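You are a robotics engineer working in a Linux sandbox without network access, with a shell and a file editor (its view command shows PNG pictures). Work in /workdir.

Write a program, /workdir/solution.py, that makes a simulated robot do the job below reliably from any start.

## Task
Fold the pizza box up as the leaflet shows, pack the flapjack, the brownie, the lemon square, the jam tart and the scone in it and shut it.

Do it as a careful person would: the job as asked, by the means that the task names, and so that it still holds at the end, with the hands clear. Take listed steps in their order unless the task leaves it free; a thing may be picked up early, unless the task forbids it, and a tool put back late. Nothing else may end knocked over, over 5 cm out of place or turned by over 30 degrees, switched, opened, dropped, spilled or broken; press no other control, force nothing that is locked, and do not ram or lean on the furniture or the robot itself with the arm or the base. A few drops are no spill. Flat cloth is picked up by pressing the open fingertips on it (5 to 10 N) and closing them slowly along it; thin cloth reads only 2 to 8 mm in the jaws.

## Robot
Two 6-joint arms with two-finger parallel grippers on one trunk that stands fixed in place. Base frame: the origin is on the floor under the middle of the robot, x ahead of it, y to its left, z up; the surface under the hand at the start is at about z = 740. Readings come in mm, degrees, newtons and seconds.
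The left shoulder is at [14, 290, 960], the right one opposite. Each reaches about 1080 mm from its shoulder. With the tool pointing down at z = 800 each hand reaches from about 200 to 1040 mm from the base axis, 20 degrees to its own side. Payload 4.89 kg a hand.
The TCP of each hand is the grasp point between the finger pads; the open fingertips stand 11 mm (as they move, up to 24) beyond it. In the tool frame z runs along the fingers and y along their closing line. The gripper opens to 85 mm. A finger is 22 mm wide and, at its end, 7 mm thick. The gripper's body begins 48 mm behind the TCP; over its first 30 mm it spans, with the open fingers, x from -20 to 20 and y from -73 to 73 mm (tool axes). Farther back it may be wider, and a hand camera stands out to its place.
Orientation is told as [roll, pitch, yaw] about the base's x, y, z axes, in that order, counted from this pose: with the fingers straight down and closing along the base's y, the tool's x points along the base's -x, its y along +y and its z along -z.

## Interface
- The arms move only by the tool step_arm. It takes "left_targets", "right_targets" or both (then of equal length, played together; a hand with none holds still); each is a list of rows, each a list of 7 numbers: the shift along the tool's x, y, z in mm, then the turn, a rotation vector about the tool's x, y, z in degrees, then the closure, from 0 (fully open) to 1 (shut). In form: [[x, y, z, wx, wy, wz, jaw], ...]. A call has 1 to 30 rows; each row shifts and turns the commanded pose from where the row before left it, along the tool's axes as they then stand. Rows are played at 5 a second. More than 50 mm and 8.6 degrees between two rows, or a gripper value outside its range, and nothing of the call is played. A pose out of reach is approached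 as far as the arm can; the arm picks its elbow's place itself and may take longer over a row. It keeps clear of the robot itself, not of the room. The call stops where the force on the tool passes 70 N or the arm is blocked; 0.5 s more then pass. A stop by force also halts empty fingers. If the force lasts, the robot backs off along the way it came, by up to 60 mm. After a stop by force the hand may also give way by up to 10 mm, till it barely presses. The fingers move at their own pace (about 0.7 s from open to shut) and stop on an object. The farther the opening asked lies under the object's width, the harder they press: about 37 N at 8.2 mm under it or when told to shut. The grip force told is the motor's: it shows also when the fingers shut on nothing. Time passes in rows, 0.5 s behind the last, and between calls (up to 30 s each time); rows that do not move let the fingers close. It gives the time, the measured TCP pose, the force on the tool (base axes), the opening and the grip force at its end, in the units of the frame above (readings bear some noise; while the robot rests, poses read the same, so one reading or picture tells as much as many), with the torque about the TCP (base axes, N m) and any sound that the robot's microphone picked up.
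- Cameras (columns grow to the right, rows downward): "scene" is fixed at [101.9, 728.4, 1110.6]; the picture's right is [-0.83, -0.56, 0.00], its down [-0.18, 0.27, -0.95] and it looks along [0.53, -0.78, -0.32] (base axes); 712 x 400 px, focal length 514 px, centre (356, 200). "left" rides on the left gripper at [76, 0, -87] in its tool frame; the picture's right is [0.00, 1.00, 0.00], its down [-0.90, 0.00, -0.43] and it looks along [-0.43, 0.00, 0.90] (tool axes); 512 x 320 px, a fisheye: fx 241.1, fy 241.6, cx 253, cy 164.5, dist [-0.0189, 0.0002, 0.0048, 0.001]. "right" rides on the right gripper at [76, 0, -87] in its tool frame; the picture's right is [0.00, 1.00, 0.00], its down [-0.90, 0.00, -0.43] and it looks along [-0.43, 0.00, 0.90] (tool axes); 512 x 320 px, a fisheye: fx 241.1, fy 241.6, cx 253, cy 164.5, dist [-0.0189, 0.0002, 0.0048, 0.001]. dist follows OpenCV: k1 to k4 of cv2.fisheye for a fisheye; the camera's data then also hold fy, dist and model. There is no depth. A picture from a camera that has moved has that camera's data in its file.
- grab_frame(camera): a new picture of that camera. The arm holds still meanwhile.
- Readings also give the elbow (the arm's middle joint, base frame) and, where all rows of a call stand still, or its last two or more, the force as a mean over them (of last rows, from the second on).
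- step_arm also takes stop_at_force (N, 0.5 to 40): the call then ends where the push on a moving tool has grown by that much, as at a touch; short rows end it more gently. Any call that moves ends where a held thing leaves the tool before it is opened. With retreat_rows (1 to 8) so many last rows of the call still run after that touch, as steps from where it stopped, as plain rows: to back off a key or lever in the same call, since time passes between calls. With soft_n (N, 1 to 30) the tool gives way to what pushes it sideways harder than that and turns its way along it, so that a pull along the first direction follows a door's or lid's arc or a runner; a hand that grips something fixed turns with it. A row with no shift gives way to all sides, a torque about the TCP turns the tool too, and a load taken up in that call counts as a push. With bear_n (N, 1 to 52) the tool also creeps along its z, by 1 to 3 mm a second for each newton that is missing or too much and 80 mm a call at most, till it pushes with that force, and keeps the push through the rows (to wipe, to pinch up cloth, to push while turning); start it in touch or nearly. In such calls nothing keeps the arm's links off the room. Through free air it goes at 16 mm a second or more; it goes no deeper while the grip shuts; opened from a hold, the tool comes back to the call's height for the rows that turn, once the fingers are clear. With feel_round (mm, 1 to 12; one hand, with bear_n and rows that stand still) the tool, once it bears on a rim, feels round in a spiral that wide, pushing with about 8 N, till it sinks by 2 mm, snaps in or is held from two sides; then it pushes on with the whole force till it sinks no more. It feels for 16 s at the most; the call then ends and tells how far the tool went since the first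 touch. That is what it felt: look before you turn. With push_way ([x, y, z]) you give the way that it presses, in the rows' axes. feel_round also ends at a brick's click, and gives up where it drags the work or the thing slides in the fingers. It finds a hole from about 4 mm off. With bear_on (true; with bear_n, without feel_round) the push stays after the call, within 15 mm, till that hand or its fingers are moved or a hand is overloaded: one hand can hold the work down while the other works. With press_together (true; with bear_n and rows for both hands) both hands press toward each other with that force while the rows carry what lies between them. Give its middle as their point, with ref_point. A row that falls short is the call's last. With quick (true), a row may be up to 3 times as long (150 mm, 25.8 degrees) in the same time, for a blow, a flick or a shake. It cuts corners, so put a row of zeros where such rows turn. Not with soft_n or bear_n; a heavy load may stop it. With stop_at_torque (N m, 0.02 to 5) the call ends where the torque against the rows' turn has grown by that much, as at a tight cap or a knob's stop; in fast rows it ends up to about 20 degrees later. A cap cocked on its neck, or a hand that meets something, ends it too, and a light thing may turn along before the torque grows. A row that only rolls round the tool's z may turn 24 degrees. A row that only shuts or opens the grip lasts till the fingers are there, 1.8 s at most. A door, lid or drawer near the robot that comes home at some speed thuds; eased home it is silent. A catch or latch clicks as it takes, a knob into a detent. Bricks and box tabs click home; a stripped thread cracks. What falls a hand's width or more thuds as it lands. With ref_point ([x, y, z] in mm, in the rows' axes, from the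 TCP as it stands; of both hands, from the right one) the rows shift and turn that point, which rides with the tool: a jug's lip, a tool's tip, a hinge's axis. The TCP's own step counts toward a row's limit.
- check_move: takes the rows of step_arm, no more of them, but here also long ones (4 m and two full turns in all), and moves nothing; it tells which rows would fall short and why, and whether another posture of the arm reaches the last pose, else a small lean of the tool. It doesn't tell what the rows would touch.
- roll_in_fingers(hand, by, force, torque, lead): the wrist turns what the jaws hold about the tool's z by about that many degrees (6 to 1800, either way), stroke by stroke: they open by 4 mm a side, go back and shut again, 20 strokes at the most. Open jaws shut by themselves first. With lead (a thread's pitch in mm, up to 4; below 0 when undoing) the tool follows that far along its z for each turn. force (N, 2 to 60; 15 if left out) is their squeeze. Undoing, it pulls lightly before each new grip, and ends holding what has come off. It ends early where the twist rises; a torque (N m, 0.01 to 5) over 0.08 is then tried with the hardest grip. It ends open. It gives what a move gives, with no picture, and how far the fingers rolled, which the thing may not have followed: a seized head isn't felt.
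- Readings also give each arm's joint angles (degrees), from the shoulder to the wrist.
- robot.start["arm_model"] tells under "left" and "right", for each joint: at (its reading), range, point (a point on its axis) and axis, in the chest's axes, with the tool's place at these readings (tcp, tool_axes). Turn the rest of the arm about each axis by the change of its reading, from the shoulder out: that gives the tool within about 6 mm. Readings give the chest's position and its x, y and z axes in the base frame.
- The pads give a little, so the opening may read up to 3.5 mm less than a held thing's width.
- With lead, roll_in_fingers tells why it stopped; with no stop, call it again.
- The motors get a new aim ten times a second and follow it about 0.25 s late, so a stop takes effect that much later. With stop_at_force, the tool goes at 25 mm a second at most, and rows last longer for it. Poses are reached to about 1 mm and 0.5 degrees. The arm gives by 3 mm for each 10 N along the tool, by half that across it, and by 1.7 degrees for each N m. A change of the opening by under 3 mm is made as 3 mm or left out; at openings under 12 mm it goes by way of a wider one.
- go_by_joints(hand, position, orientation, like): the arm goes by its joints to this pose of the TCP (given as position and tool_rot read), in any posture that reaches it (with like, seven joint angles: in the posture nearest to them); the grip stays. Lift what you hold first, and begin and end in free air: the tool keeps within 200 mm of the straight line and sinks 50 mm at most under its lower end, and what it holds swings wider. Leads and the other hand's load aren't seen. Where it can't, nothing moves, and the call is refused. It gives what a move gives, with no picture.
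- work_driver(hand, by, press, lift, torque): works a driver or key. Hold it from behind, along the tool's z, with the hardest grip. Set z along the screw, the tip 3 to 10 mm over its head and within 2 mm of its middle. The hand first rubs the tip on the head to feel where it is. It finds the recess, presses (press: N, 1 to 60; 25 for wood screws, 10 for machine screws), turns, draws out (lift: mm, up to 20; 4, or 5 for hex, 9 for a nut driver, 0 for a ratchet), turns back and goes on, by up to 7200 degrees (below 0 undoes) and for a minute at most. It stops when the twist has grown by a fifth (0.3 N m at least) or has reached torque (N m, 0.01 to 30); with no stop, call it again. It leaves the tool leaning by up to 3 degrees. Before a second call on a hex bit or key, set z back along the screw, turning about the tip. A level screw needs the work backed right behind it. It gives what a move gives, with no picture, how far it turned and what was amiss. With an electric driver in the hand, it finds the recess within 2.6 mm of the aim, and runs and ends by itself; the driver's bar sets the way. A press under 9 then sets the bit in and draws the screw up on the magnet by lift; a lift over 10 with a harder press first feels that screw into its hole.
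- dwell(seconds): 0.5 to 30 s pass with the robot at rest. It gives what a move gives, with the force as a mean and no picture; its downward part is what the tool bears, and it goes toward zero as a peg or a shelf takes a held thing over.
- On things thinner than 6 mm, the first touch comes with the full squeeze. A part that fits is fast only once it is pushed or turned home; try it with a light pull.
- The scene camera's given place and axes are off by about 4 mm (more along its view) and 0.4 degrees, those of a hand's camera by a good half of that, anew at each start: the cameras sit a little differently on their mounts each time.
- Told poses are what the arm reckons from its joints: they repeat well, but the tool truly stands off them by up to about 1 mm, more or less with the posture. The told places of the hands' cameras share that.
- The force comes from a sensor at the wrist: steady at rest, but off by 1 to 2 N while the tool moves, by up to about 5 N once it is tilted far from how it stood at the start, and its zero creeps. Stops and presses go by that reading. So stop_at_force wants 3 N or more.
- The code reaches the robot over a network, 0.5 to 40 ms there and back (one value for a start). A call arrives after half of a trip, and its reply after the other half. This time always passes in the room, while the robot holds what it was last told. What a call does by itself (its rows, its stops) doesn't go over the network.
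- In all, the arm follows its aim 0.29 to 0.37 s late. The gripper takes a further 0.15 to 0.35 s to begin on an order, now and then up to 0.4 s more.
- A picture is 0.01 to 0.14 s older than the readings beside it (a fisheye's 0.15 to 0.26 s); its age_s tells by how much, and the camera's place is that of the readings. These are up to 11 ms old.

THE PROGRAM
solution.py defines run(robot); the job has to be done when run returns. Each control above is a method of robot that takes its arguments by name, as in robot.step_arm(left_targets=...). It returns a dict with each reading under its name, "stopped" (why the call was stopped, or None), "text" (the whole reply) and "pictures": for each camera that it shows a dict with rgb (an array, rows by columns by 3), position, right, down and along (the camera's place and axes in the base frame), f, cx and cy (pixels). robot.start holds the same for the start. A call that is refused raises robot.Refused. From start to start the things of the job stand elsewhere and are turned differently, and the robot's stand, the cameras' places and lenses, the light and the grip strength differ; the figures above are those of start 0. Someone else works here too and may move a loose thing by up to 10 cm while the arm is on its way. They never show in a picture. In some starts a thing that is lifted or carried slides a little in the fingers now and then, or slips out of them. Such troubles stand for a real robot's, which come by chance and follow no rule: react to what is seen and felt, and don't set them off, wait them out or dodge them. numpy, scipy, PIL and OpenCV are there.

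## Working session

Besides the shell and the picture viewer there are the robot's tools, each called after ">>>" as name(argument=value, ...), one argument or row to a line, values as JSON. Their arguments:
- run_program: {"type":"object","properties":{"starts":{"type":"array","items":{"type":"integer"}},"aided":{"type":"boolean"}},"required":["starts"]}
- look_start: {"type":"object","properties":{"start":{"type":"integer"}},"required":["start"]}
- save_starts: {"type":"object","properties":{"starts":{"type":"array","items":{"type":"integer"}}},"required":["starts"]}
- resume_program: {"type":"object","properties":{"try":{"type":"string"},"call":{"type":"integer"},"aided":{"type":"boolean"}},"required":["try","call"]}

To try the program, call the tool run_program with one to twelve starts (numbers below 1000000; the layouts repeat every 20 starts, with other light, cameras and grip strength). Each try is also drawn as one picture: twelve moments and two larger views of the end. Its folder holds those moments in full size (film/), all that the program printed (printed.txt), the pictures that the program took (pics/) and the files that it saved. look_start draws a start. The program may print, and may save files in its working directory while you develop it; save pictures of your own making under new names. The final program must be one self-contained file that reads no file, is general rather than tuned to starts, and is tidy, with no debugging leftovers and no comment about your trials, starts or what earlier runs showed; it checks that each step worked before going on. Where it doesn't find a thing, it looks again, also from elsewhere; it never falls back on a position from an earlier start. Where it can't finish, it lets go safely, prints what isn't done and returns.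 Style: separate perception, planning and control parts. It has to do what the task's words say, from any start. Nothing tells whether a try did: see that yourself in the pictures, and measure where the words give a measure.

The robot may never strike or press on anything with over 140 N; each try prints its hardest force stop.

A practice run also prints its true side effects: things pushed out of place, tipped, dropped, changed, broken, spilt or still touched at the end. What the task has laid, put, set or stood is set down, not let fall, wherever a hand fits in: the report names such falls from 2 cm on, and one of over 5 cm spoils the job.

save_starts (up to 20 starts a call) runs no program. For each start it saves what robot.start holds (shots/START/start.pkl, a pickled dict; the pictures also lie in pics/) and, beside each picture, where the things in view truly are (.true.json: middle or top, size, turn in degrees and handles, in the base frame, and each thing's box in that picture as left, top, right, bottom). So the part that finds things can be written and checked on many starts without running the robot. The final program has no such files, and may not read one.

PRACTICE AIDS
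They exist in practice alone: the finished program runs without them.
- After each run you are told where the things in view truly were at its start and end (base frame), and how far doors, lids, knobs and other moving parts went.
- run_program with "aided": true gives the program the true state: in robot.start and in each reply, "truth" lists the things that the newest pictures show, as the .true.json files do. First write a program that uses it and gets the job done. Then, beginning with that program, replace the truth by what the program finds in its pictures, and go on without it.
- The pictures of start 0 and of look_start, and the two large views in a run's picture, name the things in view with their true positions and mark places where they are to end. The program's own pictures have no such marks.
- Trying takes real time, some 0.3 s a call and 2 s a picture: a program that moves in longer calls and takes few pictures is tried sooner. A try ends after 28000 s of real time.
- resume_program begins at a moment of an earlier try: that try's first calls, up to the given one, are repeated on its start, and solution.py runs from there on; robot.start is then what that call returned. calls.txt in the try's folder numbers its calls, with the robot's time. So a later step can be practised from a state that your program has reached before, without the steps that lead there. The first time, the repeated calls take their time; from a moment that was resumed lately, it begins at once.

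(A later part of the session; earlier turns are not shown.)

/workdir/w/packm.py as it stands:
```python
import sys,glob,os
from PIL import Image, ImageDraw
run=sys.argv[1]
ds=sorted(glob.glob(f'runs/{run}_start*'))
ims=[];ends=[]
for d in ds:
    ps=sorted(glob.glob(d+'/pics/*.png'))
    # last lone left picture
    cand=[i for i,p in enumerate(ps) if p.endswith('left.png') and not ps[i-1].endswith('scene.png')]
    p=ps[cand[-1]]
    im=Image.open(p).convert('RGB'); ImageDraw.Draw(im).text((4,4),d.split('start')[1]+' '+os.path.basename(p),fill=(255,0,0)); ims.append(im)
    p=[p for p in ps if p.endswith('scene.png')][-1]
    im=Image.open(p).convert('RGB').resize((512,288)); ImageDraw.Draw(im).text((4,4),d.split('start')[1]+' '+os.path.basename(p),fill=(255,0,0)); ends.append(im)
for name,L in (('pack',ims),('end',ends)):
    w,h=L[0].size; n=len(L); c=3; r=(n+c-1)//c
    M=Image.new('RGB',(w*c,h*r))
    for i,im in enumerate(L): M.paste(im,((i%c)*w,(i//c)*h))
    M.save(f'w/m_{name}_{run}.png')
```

View /workdir/w/m_pack_081.png

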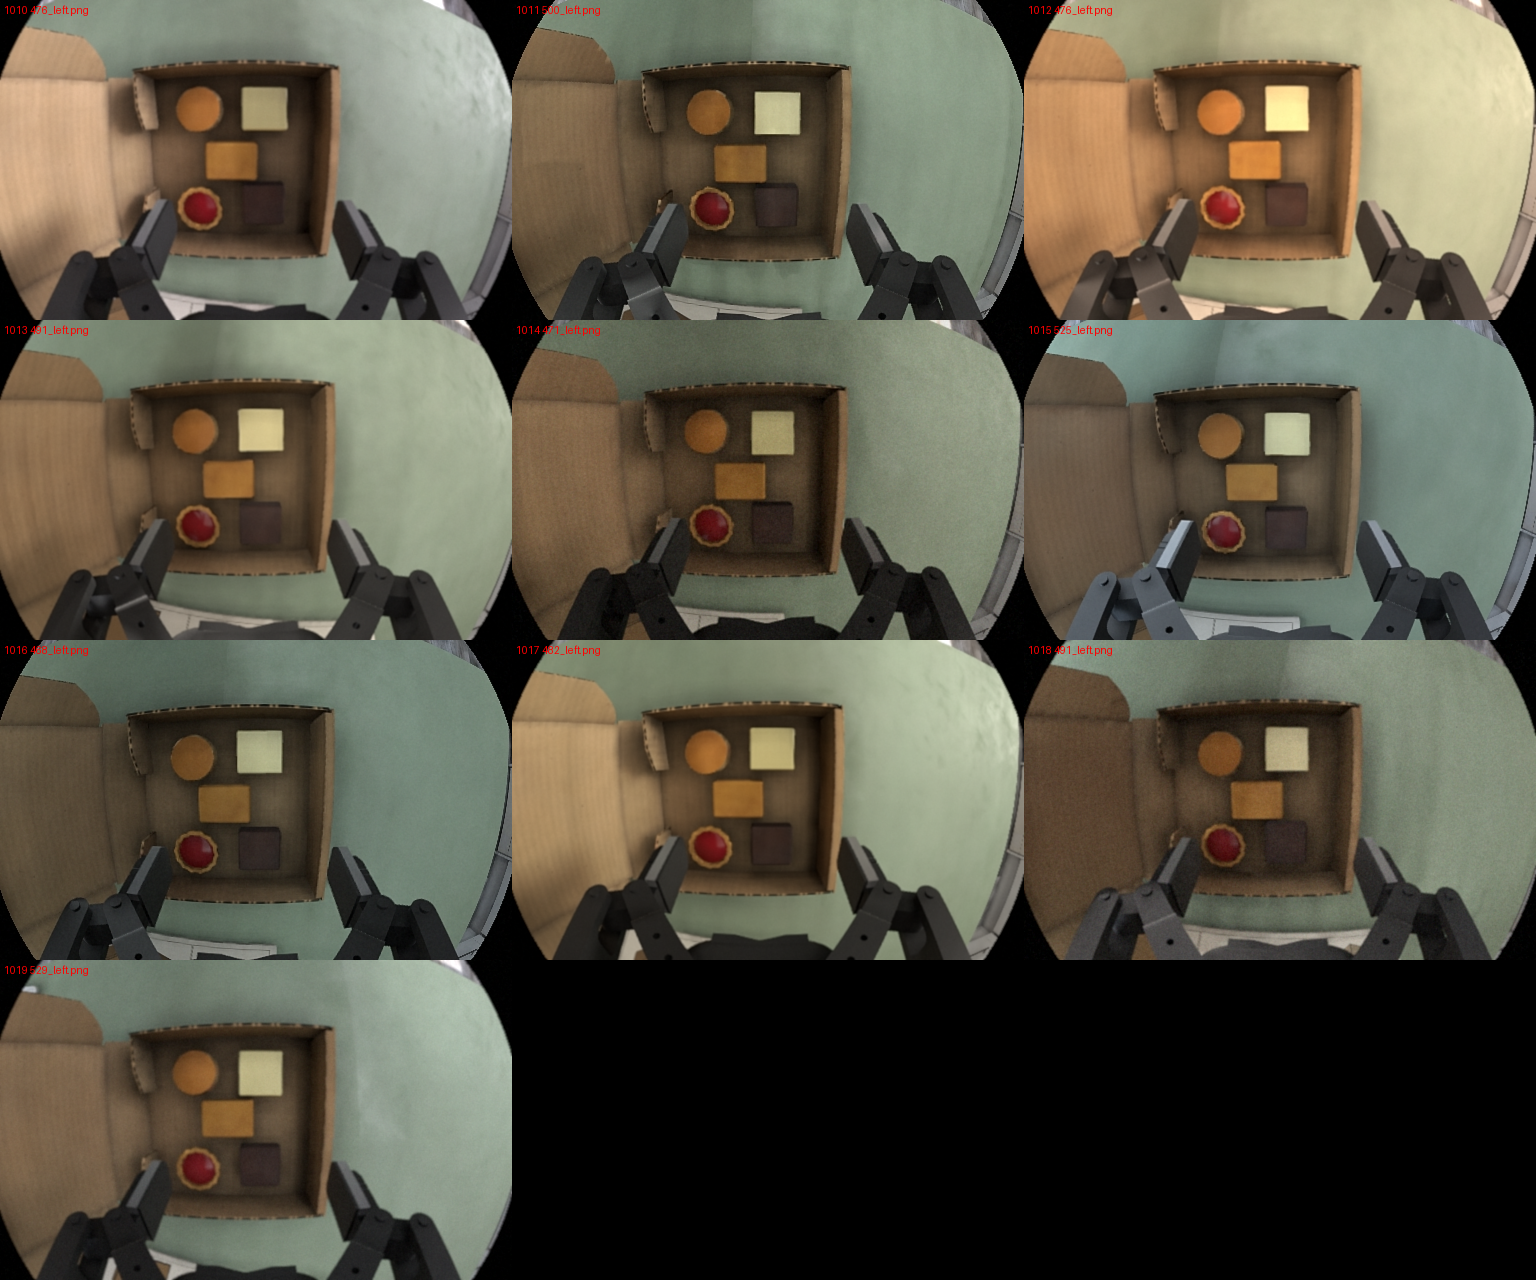

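View /workdir/w/m_end_081.png

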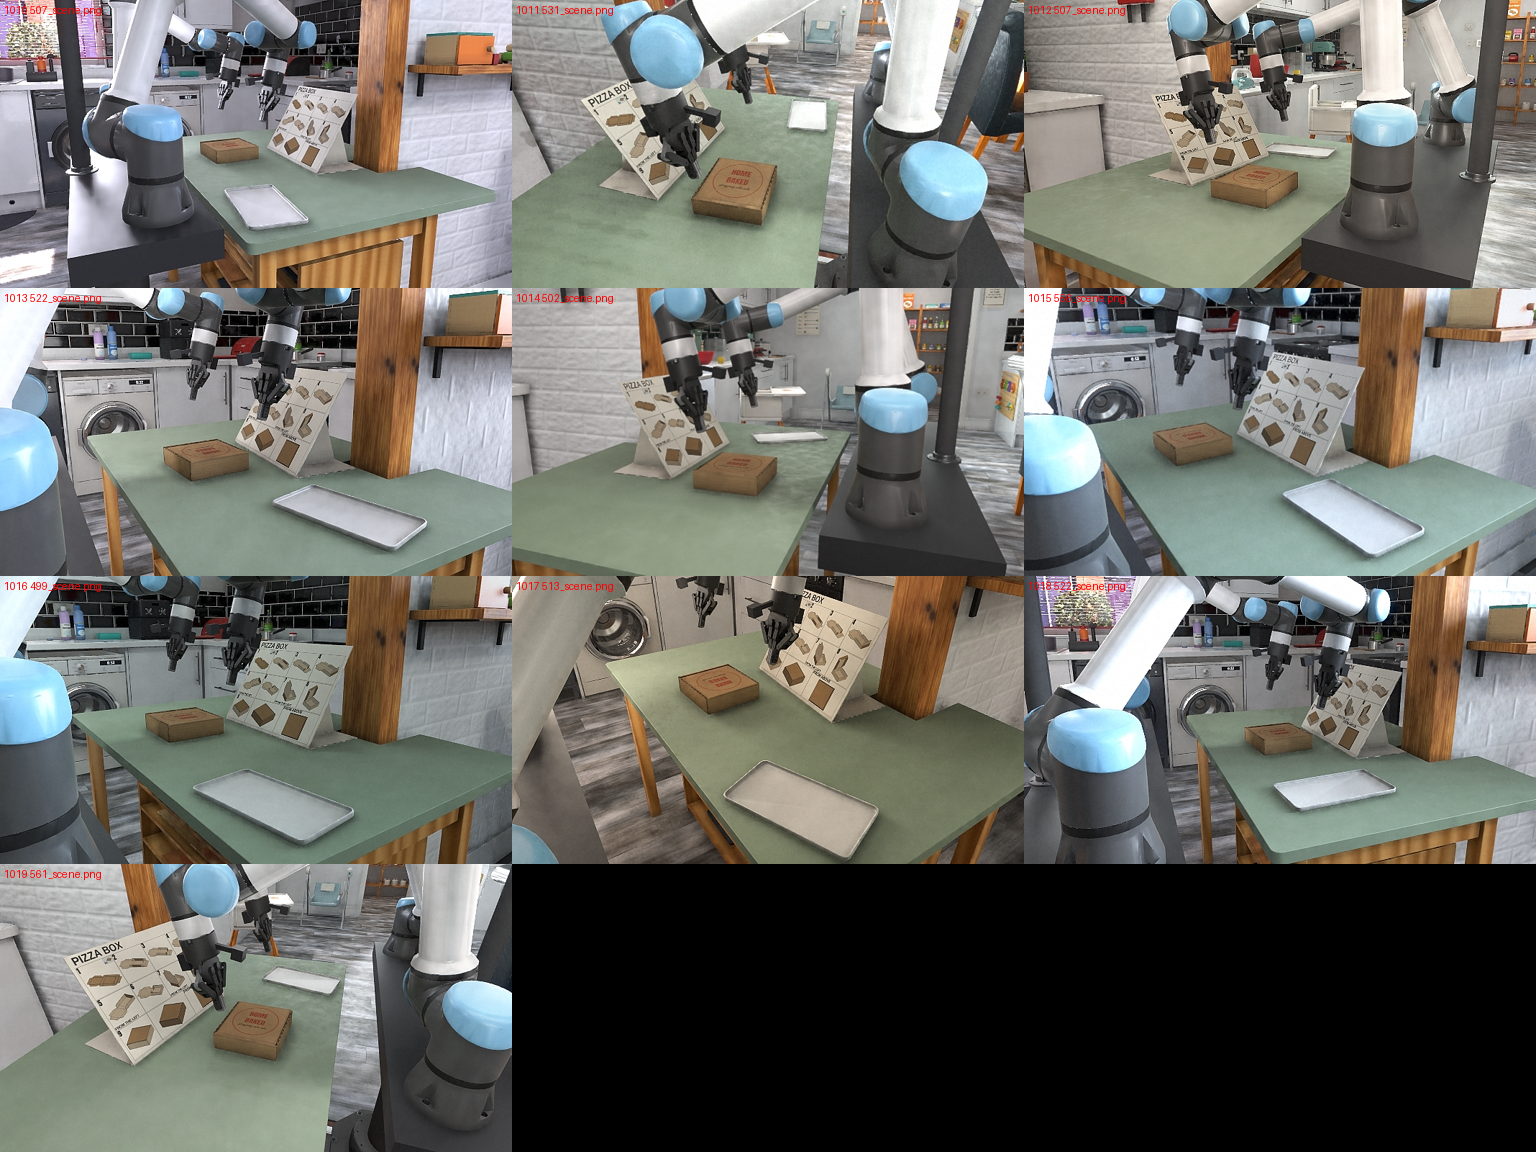

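>>> run_program(
  starts=[1020,1021,1022,1023,1024,1025,1026,1027,1028,1029],
)

```text
start 1020: the program ran to its end; ended at 664 s after 483 calls; force stops 0; side effects: none; picture: runs/082_start1020/film.png
truly, at the start (base frame, mm): pizza box middle [595.0, 200.0, 741.0], turned 180.0 degrees; flapjack middle [481.0, -405.0, 753.0], turned 116.0 degrees; pizza box inside top [595.0, 198.0, 743.0], turned 180.0 degrees; brownie middle [489.0, -335.0, 754.0], turned 122.0 degrees; lemon square middle [558.0, -349.0, 754.0], turned 128.0 degrees; jam tart middle [567.0, -279.0, 753.0], turned 134.0 degrees; scone middle [636.0, -293.0, 754.0], turned 140.0 degrees; cake tray middle [543.0, -328.0, 746.0], turned -54.0 degrees; pizza box back wall middle [595.0, 84.0, 741.0], turned to -0.0 degrees (shut 90.0, open 0.0); pizza box right side middle [484.0, 200.0, 741.0], turned to 0.0 degrees (shut 90.0, open 0.0); pizza box right back ear middle [485.0, 84.0, 741.0], turned to 0.0 degrees (shut 90.0, open 0.0); pizza box left back ear middle [705.0, 84.0, 741.0], turned to 0.0 degrees (shut 90.0, open 0.0); pizza box left side middle [706.0, 200.0, 741.0], turned to 0.0 degrees (shut 90.0, open 0.0); pizza box lid middle [595.0, -27.0, 741.0], turned to 0.0 degrees (shut 90.0, open 0.0); pizza box right lid wing middle [494.0, -30.0, 741.0], turned to 0.0 degrees (shut 90.0, open 0.0); pizza box front wall middle [595.0, 315.0, 741.0], turned to -0.0 degrees (shut 90.0, open 0.0)
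truly, at the end (base frame, mm): pizza box inside top [610.0, 205.0, 743.0], turned 180.0 degrees; pizza box wall top middle [610.0, 295.0, 790.0], turned to 84.8 degrees (shut 90.0, open 0.0); pizza box front wall middle [610.0, 298.0, 766.0], turned to 89.4 degrees (shut 90.0, open 0.0); pizza box inner wall middle [610.0, 291.0, 766.0], turned to 94.3 degrees (shut 90.0, open 0.0); pizza box lid flap middle [610.0, 285.0, 767.0], turned to 99.7 degrees (shut 90.0, open 0.0); pizza box lid middle [610.0, 202.0, 788.0], turned to 90.2 degrees (shut 90.0, open 0.0); pizza box back wall middle [610.0, 115.0, 766.0], turned to 90.7 degrees (shut 90.0, open 0.0); pizza box left lid wing middle [693.0, 205.0, 769.0], turned to 87.7 degrees (shut 90.0, open 0.0); pizza box left side middle [697.0, 207.0, 766.0], turned to 89.3 degrees (shut 90.0, open 0.0); pizza box right lid wing middle [527.0, 205.0, 769.0], turned to 87.7 degrees (shut 90.0, open 0.0); pizza box right side middle [523.0, 207.0, 766.0], turned to 89.3 degrees (shut 90.0, open 0.0); box leaflet middle [907.0, 110.0, 873.0], turned -97.0 degrees; cake tray middle [543.0, -328.0, 746.0], turned -54.0 degrees
truly, parts that move: pizza box back wall turns from 90 (shut) to 0 (open) degrees: -0 at the start, -1.7 to 90.8 on the way, 90.7 at the end; pizza box right side turns from 90 (shut) to 0 (open) degrees: 0 at the start, 0 to 145.1 on the way, 89.3 at the end; pizza box right back ear turns from 90 (shut) to 0 (open) degrees: 0 at the start, -25.1 to 161.8 on the way, 96.1 at the end; pizza box left back ear turns from 90 (shut) to 0 (open) degrees: 0 at the start, -23.2 to 162.2 on the way, 96.2 at the end; pizza box left side turns from 90 (shut) to 0 (open) degrees: 0 at the start, 0 to 144.4 on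 the way, 89.3 at the end; pizza box lid turns from 90 (shut) to 0 (open) degrees: 0 at the start, 0 to 90.2 on the way, 90.2 at the end; pizza box right lid wing turns from 90 (shut) to 0 (open) degrees: 0 at the start, 0 to 98.9 on the way, 87.7 at the end; pizza box front wall turns from 90 (shut) to 0 (open) degrees: -0 at the start, -0 to 90.6 on the way, 89.4 at the end
The box is folded, packed and shut.

start 1021: the program ran to its end; ended at 695 s after 507 calls; force stops 0; side effects: none; picture: runs/082_start1021/film.png
truly, at the start (base frame, mm): pizza box middle [445.0, 350.0, 741.0], turned -180.0 degrees; flapjack middle [421.0, -116.0, 753.0], turned 45.0 degrees; pizza box inside top [445.0, 348.0, 743.0], turned -180.0 degrees; brownie middle [491.0, -101.0, 754.0], turned 51.0 degrees; lemon square middle [500.0, -171.0, 754.0], turned 57.0 degrees; jam tart middle [569.0, -156.0, 753.0], turned 63.0 degrees; scone middle [579.0, -226.0, 754.0], turned 69.0 degrees; box leaflet middle [732.0, 234.0, 873.0], turned -92.0 degrees; pizza box left back ear middle [555.0, 235.0, 741.0], turned to 0.0 degrees (shut 90.0, open 0.0); pizza box left side middle [556.0, 350.0, 741.0], turned to 0.0 degrees (shut 90.0, open 0.0); pizza box left lid wing middle [546.0, 120.0, 741.0], turned to 0.0 degrees (shut 90.0, open 0.0); pizza box left front ear middle [555.0, 467.0, 741.0], turned to -0.0 degrees (shut 90.0, open 0.0); pizza box back wall middle [445.0, 234.0, 741.0], turned to -0.0 degrees (shut 90.0, open 0.0); cake tray middle [515.0, -150.0, 746.0], turned -125.0 degrees; pizza box lid middle [445.0, 124.0, 741.0], turned to 0.0 degrees (shut 90.0, open 0.0); pizza box front wall middle [445.0, 466.0, 741.0], turned to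 -0.0 degrees (shut 90.0, open 0.0)
truly, at the end (base frame, mm): pizza box inside top [460.0, 250.0, 743.0], turned -178.0 degrees; pizza box wall top middle [457.0, 340.0, 790.0], turned to 80.7 degrees (shut 90.0, open 0.0); pizza box front wall middle [457.0, 344.0, 766.0], turned to 89.5 degrees (shut 90.0, open 0.0); pizza box inner wall middle [457.0, 336.0, 767.0], turned to 98.3 degrees (shut 90.0, open 0.0); pizza box lid flap middle [458.0, 331.0, 769.0], turned to 97.9 degrees (shut 90.0, open 0.0); pizza box lid middle [460.0, 247.0, 789.0], turned to 89.6 degrees (shut 90.0, open 0.0); pizza box back wall middle [463.0, 161.0, 766.0], turned to 90.8 degrees (shut 90.0, open 0.0); pizza box left lid wing middle [543.0, 253.0, 770.0], turned to 87.7 degrees (shut 90.0, open 0.0); pizza box left side middle [547.0, 254.0, 766.0], turned to 89.2 degrees (shut 90.0, open 0.0); pizza box right lid wing middle [377.0, 248.0, 770.0], turned to 87.7 degrees (shut 90.0, open 0.0); pizza box right side middle [373.0, 249.0, 766.0], turned to 89.2 degrees (shut 90.0, open 0.0); cake tray middle [515.0, -150.0, 746.0], turned -125.0 degrees; box leaflet middle [732.0, 234.0, 873.0], turned -92.0 degrees
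truly, parts that move: pizza box left back ear turns from 90 (shut) to 0 (open) degrees: 0 at the start, -19.7 to 166.1 on the way, 97.7 at the end; pizza box left side turns from 90 (shut) to 0 (open) degrees: 0 at the start, 0 to 143.1 on the way, 89.2 at the end; pizza box left lid wing turns from 90 (shut) to 0 (open) degrees: 0 at the start, 0 to 104.2 on the way, 87.7 at the end; pizza box left front ear turns from 90 (shut) to 0 (open) degrees: -0 at the start, -19.7 to 157.7 on the way, 89.6 at the end; pizza box back wall turns from 90 (shut) to 0 (open) degrees: -0 at the start, -0.3 to 90.8 on the way, 90.8 at the end; pizza box lid turns from 90 (shut) to 0 (open) degrees: 0 at the start, 0 to 89.6 on the way, 89.6 at the end; pizza box front wall turns from 90 (shut) to 0 (open) degrees: -0 at the start, -0 to 90.6 on the way, 89.5 at the end; pizza box wall top turns from 90 (shut) to 0 (open) degrees: -0 at the start, -0.8 to 82.3 on the way, 80.7 at the end
The box is folded, packed and shut.

start 1022: the program ran to its end; ended at 670 s after 493 calls; force stops 0; side effects: none; picture: runs/082_start1022/film.png
truly, at the start (base frame, mm): pizza box middle [495.0, 300.0, 741.0], turned -180.0 degrees; flapjack middle [538.0, -203.0, 753.0], turned -120.0 degrees; pizza box inside top [495.0, 298.0, 743.0], turned -180.0 degrees; brownie middle [475.0, -235.0, 754.0], turned -114.0 degrees; lemon square middle [448.0, -169.0, 754.0], turned -108.0 degrees; jam tart middle [385.0, -201.0, 753.0], turned -102.0 degrees; scone middle [358.0, -136.0, 754.0], turned -96.0 degrees; box leaflet middle [804.0, 209.0, 873.0], turned -98.0 degrees; pizza box left back ear middle [605.0, 185.0, 741.0], turned to 0.0 degrees (shut 90.0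, open 0.0); pizza box left side middle [606.0, 300.0, 741.0], turned to 0.0 degrees (shut 90.0, open 0.0); pizza box left lid wing middle [596.0, 70.0, 741.0], turned to 0.0 degrees (shut 90.0, open 0.0); pizza box back wall middle [495.0, 184.0, 741.0], turned to -0.0 degrees (shut 90.0, open 0.0); pizza box lid middle [495.0, 74.0, 741.0], turned to 0.0 degrees (shut 90.0, open 0.0); pizza box left front ear middle [605.0, 417.0, 741.0], turned to -0.0 degrees (shut 90.0, open 0.0); pizza box front wall middle [495.0, 416.0, 741.0], turned to -0.0 degrees (shut 90.0, open 0.0); pizza box right back ear middle [384.0, 185.0, 741.0], turned to 0.0 degrees (shut 90.0, open 0.0)
truly, at the end (base frame, mm): pizza box inside top [512.0, 199.0, 743.0], turned -178.0 degrees; pizza box wall top middle [509.0, 290.0, 790.0], turned to 79.1 degrees (shut 90.0, open 0.0); pizza box front wall middle [509.0, 293.0, 766.0], turned to 89.5 degrees (shut 90.0, open 0.0); pizza box inner wall middle [509.0, 286.0, 767.0], turned to 99.8 degrees (shut 90.0, open 0.0); pizza box lid flap middle [509.0, 279.0, 768.0], turned to 101.6 degrees (shut 90.0, open 0.0); pizza box lid middle [512.0, 197.0, 788.0], turned to 90.1 degrees (shut 90.0, open 0.0); pizza box back wall middle [516.0, 110.0, 766.0], turned to 90.8 degrees (shut 90.0, open 0.0); pizza box left side middle [599.0, 204.0, 766.0], turned to 89.3 degrees (shut 90.0, open 0.0); pizza box right lid wing middle [429.0, 196.0, 770.0], turned to 87.7 degrees (shut 90.0, open 0.0); pizza box right side middle [425.0, 198.0, 766.0], turned to 89.3 degrees (shut 90.0, open 0.0); cake tray middle [439.0, -194.0, 746.0], turned 70.0 degrees; box leaflet middle [804.0, 209.0, 873.0], turned -98.0 degrees
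truly, parts that move: pizza box left back ear turns from 90 (shut) to 0 (open) degrees: 0 at the start, -19.9 to 164.8 on the way, 97.7 at the end; pizza box left side turns from 90 (shut) to 0 (open) degrees: 0 at the start, 0 to 143.2 on the way, 89.3 at the end; pizza box left lid wing turns from 90 (shut) to 0 (open) degrees: 0 at the start, 0 to 102.1 on the way, 87.7 at the end; pizza box back wall turns from 90 (shut) to 0 (open) degrees: -0 at the start, -1.1 to 90.8 on the way, 90.8 at the end; pizza box lid turns from 90 (shut) to 0 (open) degrees: 0 at the start, -0.7 to 90.1 on the way, 90.1 at the end; pizza box left front ear turns from 90 (shut) to 0 (open) degrees: -0 at the start, -20 to 160.2 on the way, 89.6 at the end; pizza box front wall turns from 90 (shut) to 0 (open) degrees: -0 at the start, -0 to 90.6 on the way, 89.5 at the end; pizza box right back ear turns from 90 (shut) to 0 (open) degrees: 0 at the start, -27 to 160.8 on the way, 95.5 at the end
The box is folded, packed and shut.

start 1023: the program ran to its end; ended at 679 s after 508 calls; force stops 0; side effects: none; picture: runs/082_start1023/film.png
truly, at the start (base frame, mm): pizza box middle [445.0, 300.0, 741.0], turned -180.0 degrees; flapjack middle [529.0, -133.0, 753.0], turned -15.0 degrees; pizza box inside top [445.0, 298.0, 743.0], turned -180.0 degrees; brownie middle [576.0, -185.0, 754.0], turned -9.0 degrees; lemon square middle [520.0, -228.0, 754.0], turned -3.0 degrees; jam tart middle [567.0, -281.0, 753.0], turned 3.0 degrees; scone middle [511.0, -324.0, 754.0], turned 9.0 degrees; box leaflet middle [732.0, 226.0, 873.0], turned -88.0 degrees; pizza box left back ear middle [555.0, 185.0, 741.0], turned to 0.0 degrees (shut 90.0, open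 0.0); pizza box left side middle [556.0, 300.0, 741.0], turned to 0.0 degrees (shut 90.0, open 0.0); cake tray middle [546.0, -231.0, 746.0], turned 175.0 degrees; pizza box left lid wing middle [546.0, 70.0, 741.0], turned to 0.0 degrees (shut 90.0, open 0.0); pizza box left front ear middle [555.0, 417.0, 741.0], turned to -0.0 degrees (shut 90.0, open 0.0); pizza box back wall middle [445.0, 184.0, 741.0], turned to -0.0 degrees (shut 90.0, open 0.0); pizza box lid middle [445.0, 74.0, 741.0], turned to 0.0 degrees (shut 90.0, open 0.0); pizza box front wall middle [445.0, 416.0, 741.0], turned to -0.0 degrees (shut 90.0, open 0.0)
truly, at the end (base frame, mm): pizza box inside top [454.0, 203.0, 743.0], turned -179.0 degrees; pizza box wall top middle [452.0, 293.0, 790.0], turned to 88.9 degrees (shut 90.0, open 0.0); pizza box front wall middle [452.0, 296.0, 766.0], turned to 89.4 degrees (shut 90.0, open 0.0); pizza box inner wall middle [453.0, 289.0, 766.0], turned to 90.2 degrees (shut 90.0, open 0.0); pizza box lid flap middle [453.0, 282.0, 769.0], turned to 101.9 degrees (shut 90.0, open 0.0); pizza box lid middle [454.0, 200.0, 789.0], turned to 89.8 degrees (shut 90.0, open 0.0); pizza box back wall middle [456.0, 113.0, 766.0], turned to 90.8 degrees (shut 90.0, open 0.0); pizza box left lid wing middle [537.0, 205.0, 770.0], turned to 87.7 degrees (shut 90.0, open 0.0); pizza box left side middle [541.0, 206.0, 766.0], turned to 89.2 degrees (shut 90.0, open 0.0); pizza box right lid wing middle [372.0, 201.0, 770.0], turned to 87.7 degrees (shut 90.0, open 0.0); pizza box right side middle [368.0, 202.0, 766.0], turned to 89.2 degrees (shut 90.0, open 0.0); cake tray middle [546.0, -231.0, 746.0], turned 175.0 degrees; box leaflet middle [732.0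, 226.0, 873.0], turned -88.0 degrees
truly, parts that move: pizza box left back ear turns from 90 (shut) to 0 (open) degrees: 0 at the start, -26.5 to 162.3 on the way, 96.2 at the end; pizza box left side turns from 90 (shut) to 0 (open) degrees: 0 at the start, 0 to 145.6 on the way, 89.2 at the end; pizza box left lid wing turns from 90 (shut) to 0 (open) degrees: 0 at the start, 0 to 104.7 on the way, 87.7 at the end; pizza box left front ear turns from 90 (shut) to 0 (open) degrees: -0 at the start, -26.5 to 155.7 on the way, 89.6 at the end; pizza box back wall turns from 90 (shut) to 0 (open) degrees: -0 at the start, -1.4 to 90.8 on the way, 90.8 at the end; pizza box lid turns from 90 (shut) to 0 (open) degrees: 0 at the start, 0 to 89.8 on the way, 89.8 at the end; pizza box front wall turns from 90 (shut) to 0 (open) degrees: -0 at the start, -0 to 90.6 on the way, 89.4 at the end; pizza box wall top turns from 90 (shut) to 0 (open) degrees: -0 at the start, -0.8 to 90.6 on the way, 88.9 at the end
The box is folded, packed and shut.

start 1024: the program ran to its end; ended at 630 s after 482 calls; force stops 0; side effects: none; picture: runs/082_start1024/film.png
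truly, at the start (base frame, mm): pizza box middle [395.0, 150.0, 741.0], turned -180.0 degrees; flapjack middle [579.0, -479.0, 753.0], turned -179.0 degrees; pizza box inside top [395.0, 148.0, 743.0], turned -180.0 degrees; brownie middle [519.0, -442.0, 754.0], turned -173.0 degrees; lemon square middle [560.0, -385.0, 754.0], turned -167.0 degrees; jam tart middle [500.0, -348.0, 753.0], turned -161.0 degrees; scone middle [542.0, -291.0, 754.0], turned -155.0 degrees; box leaflet middle [681.0, 69.0, 873.0], turned -90.0 degrees; cake tray middle [535.0, -390.0, 746.0], turned 11.0 degrees; pizza box left back ear middle [505.0, 35.0, 741.0], turned to 0.0 degrees (shut 90.0, open 0.0); pizza box left lid wing middle [496.0, -80.0, 741.0], turned to 0.0 degrees (shut 90.0, open 0.0); pizza box left side middle [506.0, 150.0, 741.0], turned to 0.0 degrees (shut 90.0, open 0.0); pizza box back wall middle [395.0, 34.0, 741.0], turned to -0.0 degrees (shut 90.0, open 0.0); pizza box lid middle [395.0, -76.0, 741.0], turned to 0.0 degrees (shut 90.0, open 0.0); pizza box lid flap middle [395.0, -182.0, 741.0], turned to 0.0 degrees (shut 90.0, open 0.0); pizza box right lid wing middle [294.0, -80.0, 741.0], turned to 0.0 degrees (shut 90.0, open 0.0)
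truly, at the end (base frame, mm): pizza box inside top [405.0, 149.0, 743.0], turned -177.0 degrees; pizza box wall top middle [401.0, 239.0, 790.0], turned to 86.7 degrees (shut 90.0, open 0.0); pizza box front wall middle [401.0, 242.0, 766.0], turned to 89.4 degrees (shut 90.0, open 0.0); pizza box inner wall middle [401.0, 235.0, 766.0], turned to 92.4 degrees (shut 90.0, open 0.0); pizza box lid flap middle [402.0, 228.0, 767.0], turned to 101.9 degrees (shut 90.0, open 0.0); pizza box lid middle [405.0, 146.0, 788.0], turned to 90.3 degrees (shut 90.0, open 0.0); pizza box back wall middle [409.0, 59.0, 766.0], turned to 90.7 degrees (shut 90.0, open 0.0); pizza box left side middle [492.0, 154.0, 766.0], turned to 89.3 degrees (shut 90.0, open 0.0); pizza box right lid wing middle [322.0, 145.0, 769.0], turned to 87.7 degrees (shut 90.0, open 0.0); pizza box right side middle [318.0, 147.0, 766.0], turned to 89.3 degrees (shut 90.0, open 0.0); box leaflet middle [681.0, 69.0, 873.0], turned -90.0 degrees; cake tray middle [535.0, -390.0, 746.0], turned 11.0 degrees
truly, parts that move: pizza box left back ear turns from 90 (shut) to 0 (open) degrees: 0 at the start, -23.5 to 163.8 on the way, 96.2 at the end; pizza box left lid wing turns from 90 (shut) to 0 (open) degrees: 0 at the start, 0 to 101.4 on the way, 87.7 at the end; pizza box left side turns from 90 (shut) to 0 (open) degrees: 0 at the start, 0 to 144.5 on the way, 89.3 at the end; pizza box back wall turns from 90 (shut) to 0 (open) degrees: -0 at the start, -0.3 to 90.7 on the way, 90.7 at the end; pizza box lid turns from 90 (shut) to 0 (open) degrees: 0 at the start, -0.2 to 90.3 on the way, 90.3 at the end; pizza box lid flap turns from 90 (shut) to 0 (open) degrees: 0 at the start, 0 to 172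 on the way, 101.9 at the end; pizza box right lid wing turns from 90 (shut) to 0 (open) degrees: 0 at the start, 0 to 100.3 on the way, 87.7 at the end; pizza box front wall turns from 90 (shut) to 0 (open) degrees: -0 at the start, -0 to 90.6 on the way, 89.4 at the end
The box is folded, packed and shut.

start 1025: the program ran to its end; ended at 715 s after 568 calls; force stops 0; side effects: none; picture: runs/082_start1025/film.png
truly, at the start (base frame, mm): pizza box middle [495.0, 300.0, 741.0], turned 180.0 degrees; flapjack middle [472.0, -313.0, 753.0], turned 134.0 degrees; pizza box inside top [495.0, 298.0, 743.0], turned 180.0 degrees; brownie middle [458.0, -244.0, 754.0], turned 140.0 degrees; lemon square middle [528.0, -235.0, 754.0], turned 146.0 degrees; jam tart middle [514.0, -166.0, 753.0], turned 152.0 degrees; scone middle [584.0, -157.0, 754.0], turned 158.0 degrees; box leaflet middle [807.0, 194.0, 873.0], turned -97.0 degrees; pizza box left back ear middle [605.0, 184.0, 741.0], turned to 0.0 degrees (shut 90.0, open 0.0); pizza box left side middle [606.0, 300.0, 741.0], turned to 0.0 degrees (shut 90.0, open 0.0); pizza box back wall middle [495.0, 184.0, 741.0], turned to -0.0 degrees (shut 90.0, open 0.0); pizza box left lid wing middle [596.0, 70.0, 741.0], turned to 0.0 degrees (shut 90.0, open 0.0); pizza box lid middle [495.0, 73.0, 741.0], turned to 0.0 degrees (shut 90.0, open 0.0); pizza box left front ear middle [606.0, 417.0, 741.0], turned to -0.0 degrees (shut 90.0, open 0.0); pizza box right back ear middle [385.0, 184.0, 741.0], turned to 0.0 degrees (shut 90.0, open 0.0); pizza box front wall middle [495.0, 415.0, 741.0], turned to -0.0 degrees (shut 90.0, open 0.0)
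truly, at the end (base frame, mm): pizza box inside top [513.0, 202.0, 743.0], turned -178.0 degrees; pizza box wall top middle [510.0, 292.0, 790.0], turned to 76.9 degrees (shut 90.0, open 0.0); pizza box front wall middle [509.0, 295.0, 766.0], turned to 89.6 degrees (shut 90.0, open 0.0); pizza box inner wall middle [510.0, 288.0, 767.0], turned to 102.1 degrees (shut 90.0, open 0.0); pizza box lid flap middle [510.0, 281.0, 768.0], turned to 100.6 degrees (shut 90.0, open 0.0); pizza box lid middle [513.0, 199.0, 789.0], turned to 89.9 degrees (shut 90.0, open 0.0); pizza box back wall middle [517.0, 112.0, 766.0], turned to 90.8 degrees (shut 90.0, open 0.0); pizza box left lid wing middle [596.0, 205.0, 770.0], turned to 87.7 degrees (shut 90.0, open 0.0); pizza box left side middle [600.0, 207.0, 766.0], turned to 89.2 degrees (shut 90.0, open 0.0); pizza box right lid wing middle [431.0, 199.0, 770.0], turned to 87.7 degrees (shut 90.0, open 0.0); pizza box right side middle [426.0, 200.0, 766.0], turned to 89.2 degrees (shut 90.0, open 0.0); cake tray middle [507.0, -220.0, 746.0], turned -36.0 degrees; box leaflet middle [807.0, 194.0, 873.0], turned -97.0 degrees
truly, parts that move: pizza box left back ear turns from 90 (shut) to 0 (open) degrees: 0 at the start, -21.4 to 164 on the way, 97.3 at the end; pizza box left side turns from 90 (shut) to 0 (open) degrees: 0 at the start, 0 to 143.7 on the way, 89.2 at the end; pizza box back wall turns from 90 (shut) to 0 (open) degrees: -0 at the start, -0.3 to 90.8 on the way, 90.8 at the end; pizza box left lid wing turns from 90 (shut) to 0 (open) degrees: 0 at the start, 0 to 102.2 on the way, 87.7 at the end; pizza box lid turns from 90 (shut) to 0 (open) degrees: 0 at the start, -0.5 to 89.9 on the way,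 89.9 at the end; pizza box left front ear turns from 90 (shut) to 0 (open) degrees: -0 at the start, -21.4 to 160 on the way, 89.6 at the end; pizza box right back ear turns from 90 (shut) to 0 (open) degrees: 0 at the start, -26.8 to 163.1 on the way, 96.9 at the end; pizza box front wall turns from 90 (shut) to 0 (open) degrees: -0 at the start, -0 to 90.7 on the way, 89.6 at the end
Could not pack the scone at this go: the scone did not come along.
The box is folded, packed and shut.

start 1026: the program ran to its end; ended at 661 s after 484 calls; force stops 0; side effects: none; picture: runs/082_start1026/film.png
truly, at the start (base frame, mm): pizza box middle [495.0, 300.0, 741.0], turned 180.0 degrees; flapjack middle [578.0, -310.0, 753.0], turned -178.0 degrees; pizza box inside top [495.0, 298.0, 743.0], turned 180.0 degrees; brownie middle [517.0, -274.0, 754.0], turned -172.0 degrees; lemon square middle [557.0, -217.0, 754.0], turned -166.0 degrees; jam tart middle [497.0, -181.0, 753.0], turned -160.0 degrees; scone middle [537.0, -123.0, 754.0], turned -154.0 degrees; cake tray middle [532.0, -222.0, 746.0], turned 12.0 degrees; box leaflet middle [805.0, 187.0, 873.0], turned -95.0 degrees; pizza box left side middle [606.0, 300.0, 741.0], turned to 0.0 degrees (shut 90.0, open 0.0); pizza box left back ear middle [605.0, 184.0, 741.0], turned to 0.0 degrees (shut 90.0, open 0.0); pizza box lid flap middle [495.0, -33.0, 741.0], turned to 0.0 degrees (shut 90.0, open 0.0); pizza box left front ear middle [606.0, 417.0, 741.0], turned to -0.0 degrees (shut 90.0, open 0.0); pizza box back wall middle [495.0, 184.0, 741.0], turned to -0.0 degrees (shut 90.0, open 0.0); pizza box left lid wing middle [596.0, 70.0, 741.0], turned to 0.0 degrees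 (shut 90.0, open 0.0); pizza box front wall middle [495.0, 415.0, 741.0], turned to -0.0 degrees (shut 90.0, open 0.0)
truly, at the end (base frame, mm): pizza box inside top [514.0, 201.0, 743.0], turned -177.0 degrees; pizza box wall top middle [509.0, 291.0, 790.0], turned to 78.3 degrees (shut 90.0, open 0.0); pizza box front wall middle [509.0, 294.0, 766.0], turned to 89.5 degrees (shut 90.0, open 0.0); pizza box inner wall middle [509.0, 287.0, 767.0], turned to 100.7 degrees (shut 90.0, open 0.0); pizza box lid flap middle [510.0, 280.0, 767.0], turned to 101.9 degrees (shut 90.0, open 0.0); pizza box lid middle [514.0, 198.0, 788.0], turned to 90.2 degrees (shut 90.0, open 0.0); pizza box back wall middle [518.0, 111.0, 766.0], turned to 90.8 degrees (shut 90.0, open 0.0); pizza box left lid wing middle [596.0, 205.0, 769.0], turned to 87.7 degrees (shut 90.0, open 0.0); pizza box left side middle [600.0, 207.0, 766.0], turned to 89.3 degrees (shut 90.0, open 0.0); pizza box right lid wing middle [431.0, 197.0, 769.0], turned to 87.7 degrees (shut 90.0, open 0.0); pizza box right side middle [427.0, 198.0, 766.0], turned to 89.3 degrees (shut 90.0, open 0.0); cake tray middle [532.0, -222.0, 746.0], turned 12.0 degrees; box leaflet middle [805.0, 187.0, 873.0], turned -95.0 degrees
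truly, parts that move: pizza box left side turns from 90 (shut) to 0 (open) degrees: 0 at the start, 0 to 142.1 on the way, 89.3 at the end; pizza box left back ear turns from 90 (shut) to 0 (open) degrees: 0 at the start, -16.9 to 166.5 on the way, 98.9 at the end; pizza box lid flap turns from 90 (shut) to 0 (open) degrees: 0 at the start, 0 to 172 on the way, 101.9 at the end; pizza box left front ear turns from 90 (shut) to 0 (open) degrees: -0 at the start, -16.9 to 160 on the way, 89.6 at the end; pizza box back wall turns from 90 (shut) to 0 (open) degrees: -0 at the start, -0.3 to 90.8 on the way, 90.8 at the end; pizza box left lid wing turns from 90 (shut) to 0 (open) degrees: 0 at the start, 0 to 100.6 on the way, 87.7 at the end; pizza box front wall turns from 90 (shut) to 0 (open) degrees: -0 at the start, -0 to 90.6 on the way, 89.5 at the end; pizza box lid turns from 90 (shut) to 0 (open) degrees: 0 at the start, 0 to 90.2 on the way, 90.2 at the end
The box is folded, packed and shut.

start 1027: the program ran to its end; ended at 635 s after 481 calls; force stops 0; side effects: none; picture: runs/082_start1027/film.png
truly, at the start (base frame, mm): pizza box middle [495.0, 150.0, 741.0], turned -180.0 degrees; flapjack middle [605.0, -374.0, 753.0], turned -104.0 degrees; pizza box inside top [495.0, 148.0, 743.0], turned -180.0 degrees; brownie middle [553.0, -422.0, 754.0], turned -98.0 degrees; lemon square middle [509.0, -367.0, 754.0], turned -92.0 degrees; jam tart middle [457.0, -415.0, 753.0], turned -86.0 degrees; scone middle [413.0, -360.0, 754.0], turned -80.0 degrees; cake tray middle [507.0, -393.0, 746.0], turned 86.0 degrees; pizza box lid flap middle [495.0, -182.0, 741.0], turned to 0.0 degrees (shut 90.0, open 0.0); pizza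 box left back ear middle [605.0, 35.0, 741.0], turned to 0.0 degrees (shut 90.0, open 0.0); box leaflet middle [786.0, 36.0, 873.0], turned -92.0 degrees; pizza box back wall middle [495.0, 34.0, 741.0], turned to -0.0 degrees (shut 90.0, open 0.0); pizza box left lid wing middle [596.0, -80.0, 741.0], turned to 0.0 degrees (shut 90.0, open 0.0); pizza box lid middle [495.0, -76.0, 741.0], turned to 0.0 degrees (shut 90.0, open 0.0); pizza box left side middle [606.0, 150.0, 741.0], turned to 0.0 degrees (shut 90.0, open 0.0); pizza box right back ear middle [385.0, 35.0, 741.0], turned to 0.0 degrees (shut 90.0, open 0.0)
truly, at the end (base frame, mm): pizza box inside top [507.0, 152.0, 743.0], turned -178.0 degrees; pizza box wall top middle [503.0, 242.0, 790.0], turned to 88.7 degrees (shut 90.0, open 0.0); pizza box front wall middle [503.0, 245.0, 766.0], turned to 89.4 degrees (shut 90.0, open 0.0); pizza box inner wall middle [503.0, 238.0, 766.0], turned to 90.5 degrees (shut 90.0, open 0.0); pizza box lid flap middle [504.0, 231.0, 768.0], turned to 101.8 degrees (shut 90.0, open 0.0); pizza box lid middle [507.0, 149.0, 788.0], turned to 90.0 degrees (shut 90.0, open 0.0); pizza box back wall middle [510.0, 62.0, 766.0], turned to 90.8 degrees (shut 90.0, open 0.0); pizza box left lid wing middle [589.0, 155.0, 770.0], turned to 87.7 degrees (shut 90.0, open 0.0); pizza box left side middle [593.0, 157.0, 766.0], turned to 89.3 degrees (shut 90.0, open 0.0); pizza box right lid wing middle [424.0, 149.0, 770.0], turned to 87.7 degrees (shut 90.0, open 0.0); pizza box right side middle [420.0, 151.0, 766.0], turned to 89.3 degrees (shut 90.0, open 0.0); box leaflet middle [786.0, 36.0, 873.0], turned -92.0 degrees; cake tray middle [507.0, -393.0, 746.0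], turned 86.0 degrees
truly, parts that move: pizza box lid flap turns from 90 (shut) to 0 (open) degrees: 0 at the start, 0 to 172 on the way, 101.8 at the end; pizza box left back ear turns from 90 (shut) to 0 (open) degrees: 0 at the start, -22.5 to 163.4 on the way, 96.8 at the end; pizza box back wall turns from 90 (shut) to 0 (open) degrees: -0 at the start, -0.3 to 90.8 on the way, 90.8 at the end; pizza box left lid wing turns from 90 (shut) to 0 (open) degrees: 0 at the start, 0 to 103.4 on the way, 87.7 at the end; pizza box lid turns from 90 (shut) to 0 (open) degrees: 0 at the start, -0.8 to 90 on the way, 90 at the end; pizza box left side turns from 90 (shut) to 0 (open) degrees: 0 at the start, 0 to 144.1 on the way, 89.3 at the end; pizza box right back ear turns from 90 (shut) to 0 (open) degrees: 0 at the start, -27.7 to 162 on the way, 96.3 at the end; pizza box front wall turns from 90 (shut) to 0 (open) degrees: -0 at the start, -0 to 90.6 on the way, 89.4 at the end
The box is folded, packed and shut.

start 1028: the program ran to its end; ended at 670 s after 494 calls; force stops 0; side effects: none; picture: runs/082_start1028/film.png
truly, at the start (base frame, mm): pizza box middle [495.0, 150.0, 741.0], turned -180.0 degrees; flapjack middle [534.0, -290.0, 753.0], turned -66.0 degrees; pizza box inside top [495.0, 148.0, 743.0], turned -180.0 degrees; brownie middle [522.0, -360.0, 754.0], turned -60.0 degrees; lemon square middle [454.0, -343.0, 754.0], turned -54.0 degrees; jam tart middle [443.0, -413.0, 753.0], turned -48.0 degrees; scone middle [374.0, -396.0, 754.0], turned -42.0 degrees; pizza box left lid wing middle [596.0, -80.0, 741.0], turned to 0.0 degrees (shut 90.0, open 0.0); pizza box left back ear middle [605.0,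 35.0, 741.0], turned to 0.0 degrees (shut 90.0, open 0.0); pizza box lid middle [495.0, -76.0, 741.0], turned to 0.0 degrees (shut 90.0, open 0.0); pizza box back wall middle [495.0, 34.0, 741.0], turned to -0.0 degrees (shut 90.0, open 0.0); box leaflet middle [783.0, 20.0, 873.0], turned -91.0 degrees; cake tray middle [468.0, -364.0, 746.0], turned 124.0 degrees; pizza box lid flap middle [495.0, -182.0, 741.0], turned to 0.0 degrees (shut 90.0, open 0.0); pizza box right lid wing middle [394.0, -80.0, 741.0], turned to 0.0 degrees (shut 90.0, open 0.0); pizza box left side middle [606.0, 150.0, 741.0], turned to 0.0 degrees (shut 90.0, open 0.0)
truly, at the end (base frame, mm): pizza box inside top [504.0, 153.0, 743.0], turned -178.0 degrees; pizza box wall top middle [500.0, 243.0, 790.0], turned to 88.9 degrees (shut 90.0, open 0.0); pizza box front wall middle [500.0, 247.0, 766.0], turned to 89.4 degrees (shut 90.0, open 0.0); pizza box inner wall middle [500.0, 240.0, 766.0], turned to 90.3 degrees (shut 90.0, open 0.0); pizza box lid flap middle [501.0, 233.0, 767.0], turned to 100.3 degrees (shut 90.0, open 0.0); pizza box lid middle [504.0, 151.0, 788.0], turned to 90.3 degrees (shut 90.0, open 0.0); pizza box back wall middle [508.0, 64.0, 766.0], turned to 90.7 degrees (shut 90.0, open 0.0); pizza box left lid wing middle [587.0, 157.0, 769.0], turned to 87.7 degrees (shut 90.0, open 0.0); pizza box left side middle [591.0, 158.0, 766.0], turned to 89.3 degrees (shut 90.0, open 0.0); pizza box right lid wing middle [421.0, 150.0, 769.0], turned to 87.7 degrees (shut 90.0, open 0.0); pizza box right side middle [417.0, 151.0, 766.0], turned to 89.4 degrees (shut 90.0, open 0.0); box leaflet middle [783.0, 20.0, 873.0], turned -91.0 degrees; cake tray middle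 [468.0, -364.0, 746.0], turned 124.0 degrees
truly, parts that move: pizza box left lid wing turns from 90 (shut) to 0 (open) degrees: 0 at the start, 0 to 102.4 on the way, 87.7 at the end; pizza box left back ear turns from 90 (shut) to 0 (open) degrees: 0 at the start, -26.2 to 160 on the way, 94.9 at the end; pizza box lid turns from 90 (shut) to 0 (open) degrees: 0 at the start, 0 to 90.3 on the way, 90.3 at the end; pizza box back wall turns from 90 (shut) to 0 (open) degrees: -0 at the start, -0.2 to 90.8 on the way, 90.7 at the end; pizza box lid flap turns from 90 (shut) to 0 (open) degrees: 0 at the start, 0 to 172 on the way, 100.3 at the end; pizza box right lid wing turns from 90 (shut) to 0 (open) degrees: 0 at the start, 0 to 100.3 on the way, 87.7 at the end; pizza box left side turns from 90 (shut) to 0 (open) degrees: 0 at the start, 0 to 145.5 on the way, 89.3 at the end; pizza box front wall turns from 90 (shut) to 0 (open) degrees: -0 at the start, -0 to 90.6 on the way, 89.4 at the end
The box is folded, packed and shut.

start 1029: the program ran to its end; ended at 634 s after 488 calls; force stops 0; side effects: none; picture: runs/082_start1029/film.png
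truly, at the start (base frame, mm): pizza box middle [395.0, 300.0, 741.0], turned 180.0 degrees; flapjack middle [417.0, -135.0, 753.0], turned -51.0 degrees; pizza box inside top [395.0, 298.0, 743.0], turned 180.0 degrees; brownie middle [424.0, -205.0, 754.0], turned -45.0 degrees; lemon square middle [353.0, -207.0, 754.0], turned -39.0 degrees; jam tart middle [361.0, -278.0, 753.0], turned -33.0 degrees; scone middle [290.0, -280.0, 754.0], turned -27.0 degrees; box leaflet middle [688.0, 225.0, 873.0], turned -93.0 degrees; pizza box left back ear middle [505.0, 184.0, 741.0], turned to 0.0 degrees (shut 90.0, open 0.0); pizza box left side middle [506.0, 300.0, 741.0], turned to 0.0 degrees (shut 90.0, open 0.0); pizza box left lid wing middle [496.0, 70.0, 741.0], turned to 0.0 degrees (shut 90.0, open 0.0); pizza box back wall middle [395.0, 184.0, 741.0], turned to -0.0 degrees (shut 90.0, open 0.0); pizza box lid middle [395.0, 73.0, 741.0], turned to 0.0 degrees (shut 90.0, open 0.0); pizza box left front ear middle [506.0, 417.0, 741.0], turned to -0.0 degrees (shut 90.0, open 0.0); pizza box lid flap middle [395.0, -33.0, 741.0], turned to 0.0 degrees (shut 90.0, open 0.0); pizza box right back ear middle [285.0, 184.0, 741.0], turned to 0.0 degrees (shut 90.0, open 0.0)
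truly, at the end (base frame, mm): pizza box inside top [403.0, 202.0, 743.0], turned -179.0 degrees; pizza box wall top middle [401.0, 292.0, 790.0], turned to 81.5 degrees (shut 90.0, open 0.0); pizza box front wall middle [401.0, 295.0, 766.0], turned to 89.5 degrees (shut 90.0, open 0.0); pizza box inner wall middle [401.0, 288.0, 767.0], turned to 97.6 degrees (shut 90.0, open 0.0); pizza box lid flap middle [401.0, 282.0, 767.0], turned to 98.7 degrees (shut 90.0, open 0.0); pizza box lid middle [403.0, 199.0, 788.0], turned to 90.4 degrees (shut 90.0, open 0.0); pizza box back wall middle [405.0, 112.0, 766.0], turned to 90.8 degrees (shut 90.0, open 0.0); pizza box left lid wing middle [486.0, 204.0, 769.0], turned to 87.7 degrees (shut 90.0, open 0.0); pizza box left side middle [490.0, 206.0, 766.0], turned to 89.3 degrees (shut 90.0, open 0.0); pizza box right lid wing middle [320.0, 200.0, 769.0], turned to 87.7 degrees (shut 90.0, open 0.0); pizza box right side middle [316.0, 202.0, 766.0], turned to 89.4 degrees (shut 90.0, open 0.0); cake tray middle [373.0, -224.0, 746.0], turned 139.0 degrees; box leaflet middle [688.0, 225.0, 873.0], turned -93.0 degrees
truly, parts that move: pizza box left back ear turns from 90 (shut) to 0 (open) degrees: 0 at the start, -26.4 to 161.8 on the way, 96 at the end; pizza box left side turns from 90 (shut) to 0 (open) degrees: 0 at the start, 0 to 145.6 on the way, 89.3 at the end; pizza box left lid wing turns from 90 (shut) to 0 (open) degrees: 0 at the start, 0 to 104.4 on the way, 87.7 at the end; pizza box back wall turns from 90 (shut) to 0 (open) degrees: -0 at the start, -0.2 to 90.8 on the way, 90.8 at the end; pizza box lid turns from 90 (shut) to 0 (open) degrees: 0 at the start, -0.2 to 90.4 on the way, 90.4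 at the end; pizza box left front ear turns from 90 (shut) to 0 (open) degrees: -0 at the start, -26.4 to 155.7 on the way, 89.6 at the end; pizza box lid flap turns from 90 (shut) to 0 (open) degrees: 0 at the start, 0 to 172 on the way, 98.7 at the end; pizza box right back ear turns from 90 (shut) to 0 (open) degrees: 0 at the start, -22.6 to 164.3 on the way, 97.5 at the end
The box is folded, packed and shut.
```

```bash
cd /workdir; cmp solution.py w/solution_v2.py && echo "solution.py unchanged"; cmp solution.py runs/082_start1020/solution.py && echo "same as run 082"; python3 w/packm.py 082; for d in runs/082_start*; do echo "$d: $(cat $d/printed.txt | tr '\n' ' ')"; done
```

```text
solution.py unchanged
same as run 082
runs/082_start1020: The box is folded, packed and shut. 
runs/082_start1021: The box is folded, packed and shut. 
runs/082_start1022: The box is folded, packed and shut. 
runs/082_start1023: The box is folded, packed and shut. 
runs/082_start1024: The box is folded, packed and shut. 
runs/082_start1025: Could not pack the scone at this go: the scone did not come along. The box is folded, packed and shut. 
runs/082_start1026: The box is folded, packed and shut. 
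runs/082_start1027: The box is folded, packed and shut. 
runs/082_start1028: The box is folded, packed and shut. 
runs/082_start1029: The box is folded, packed and shut. 
```

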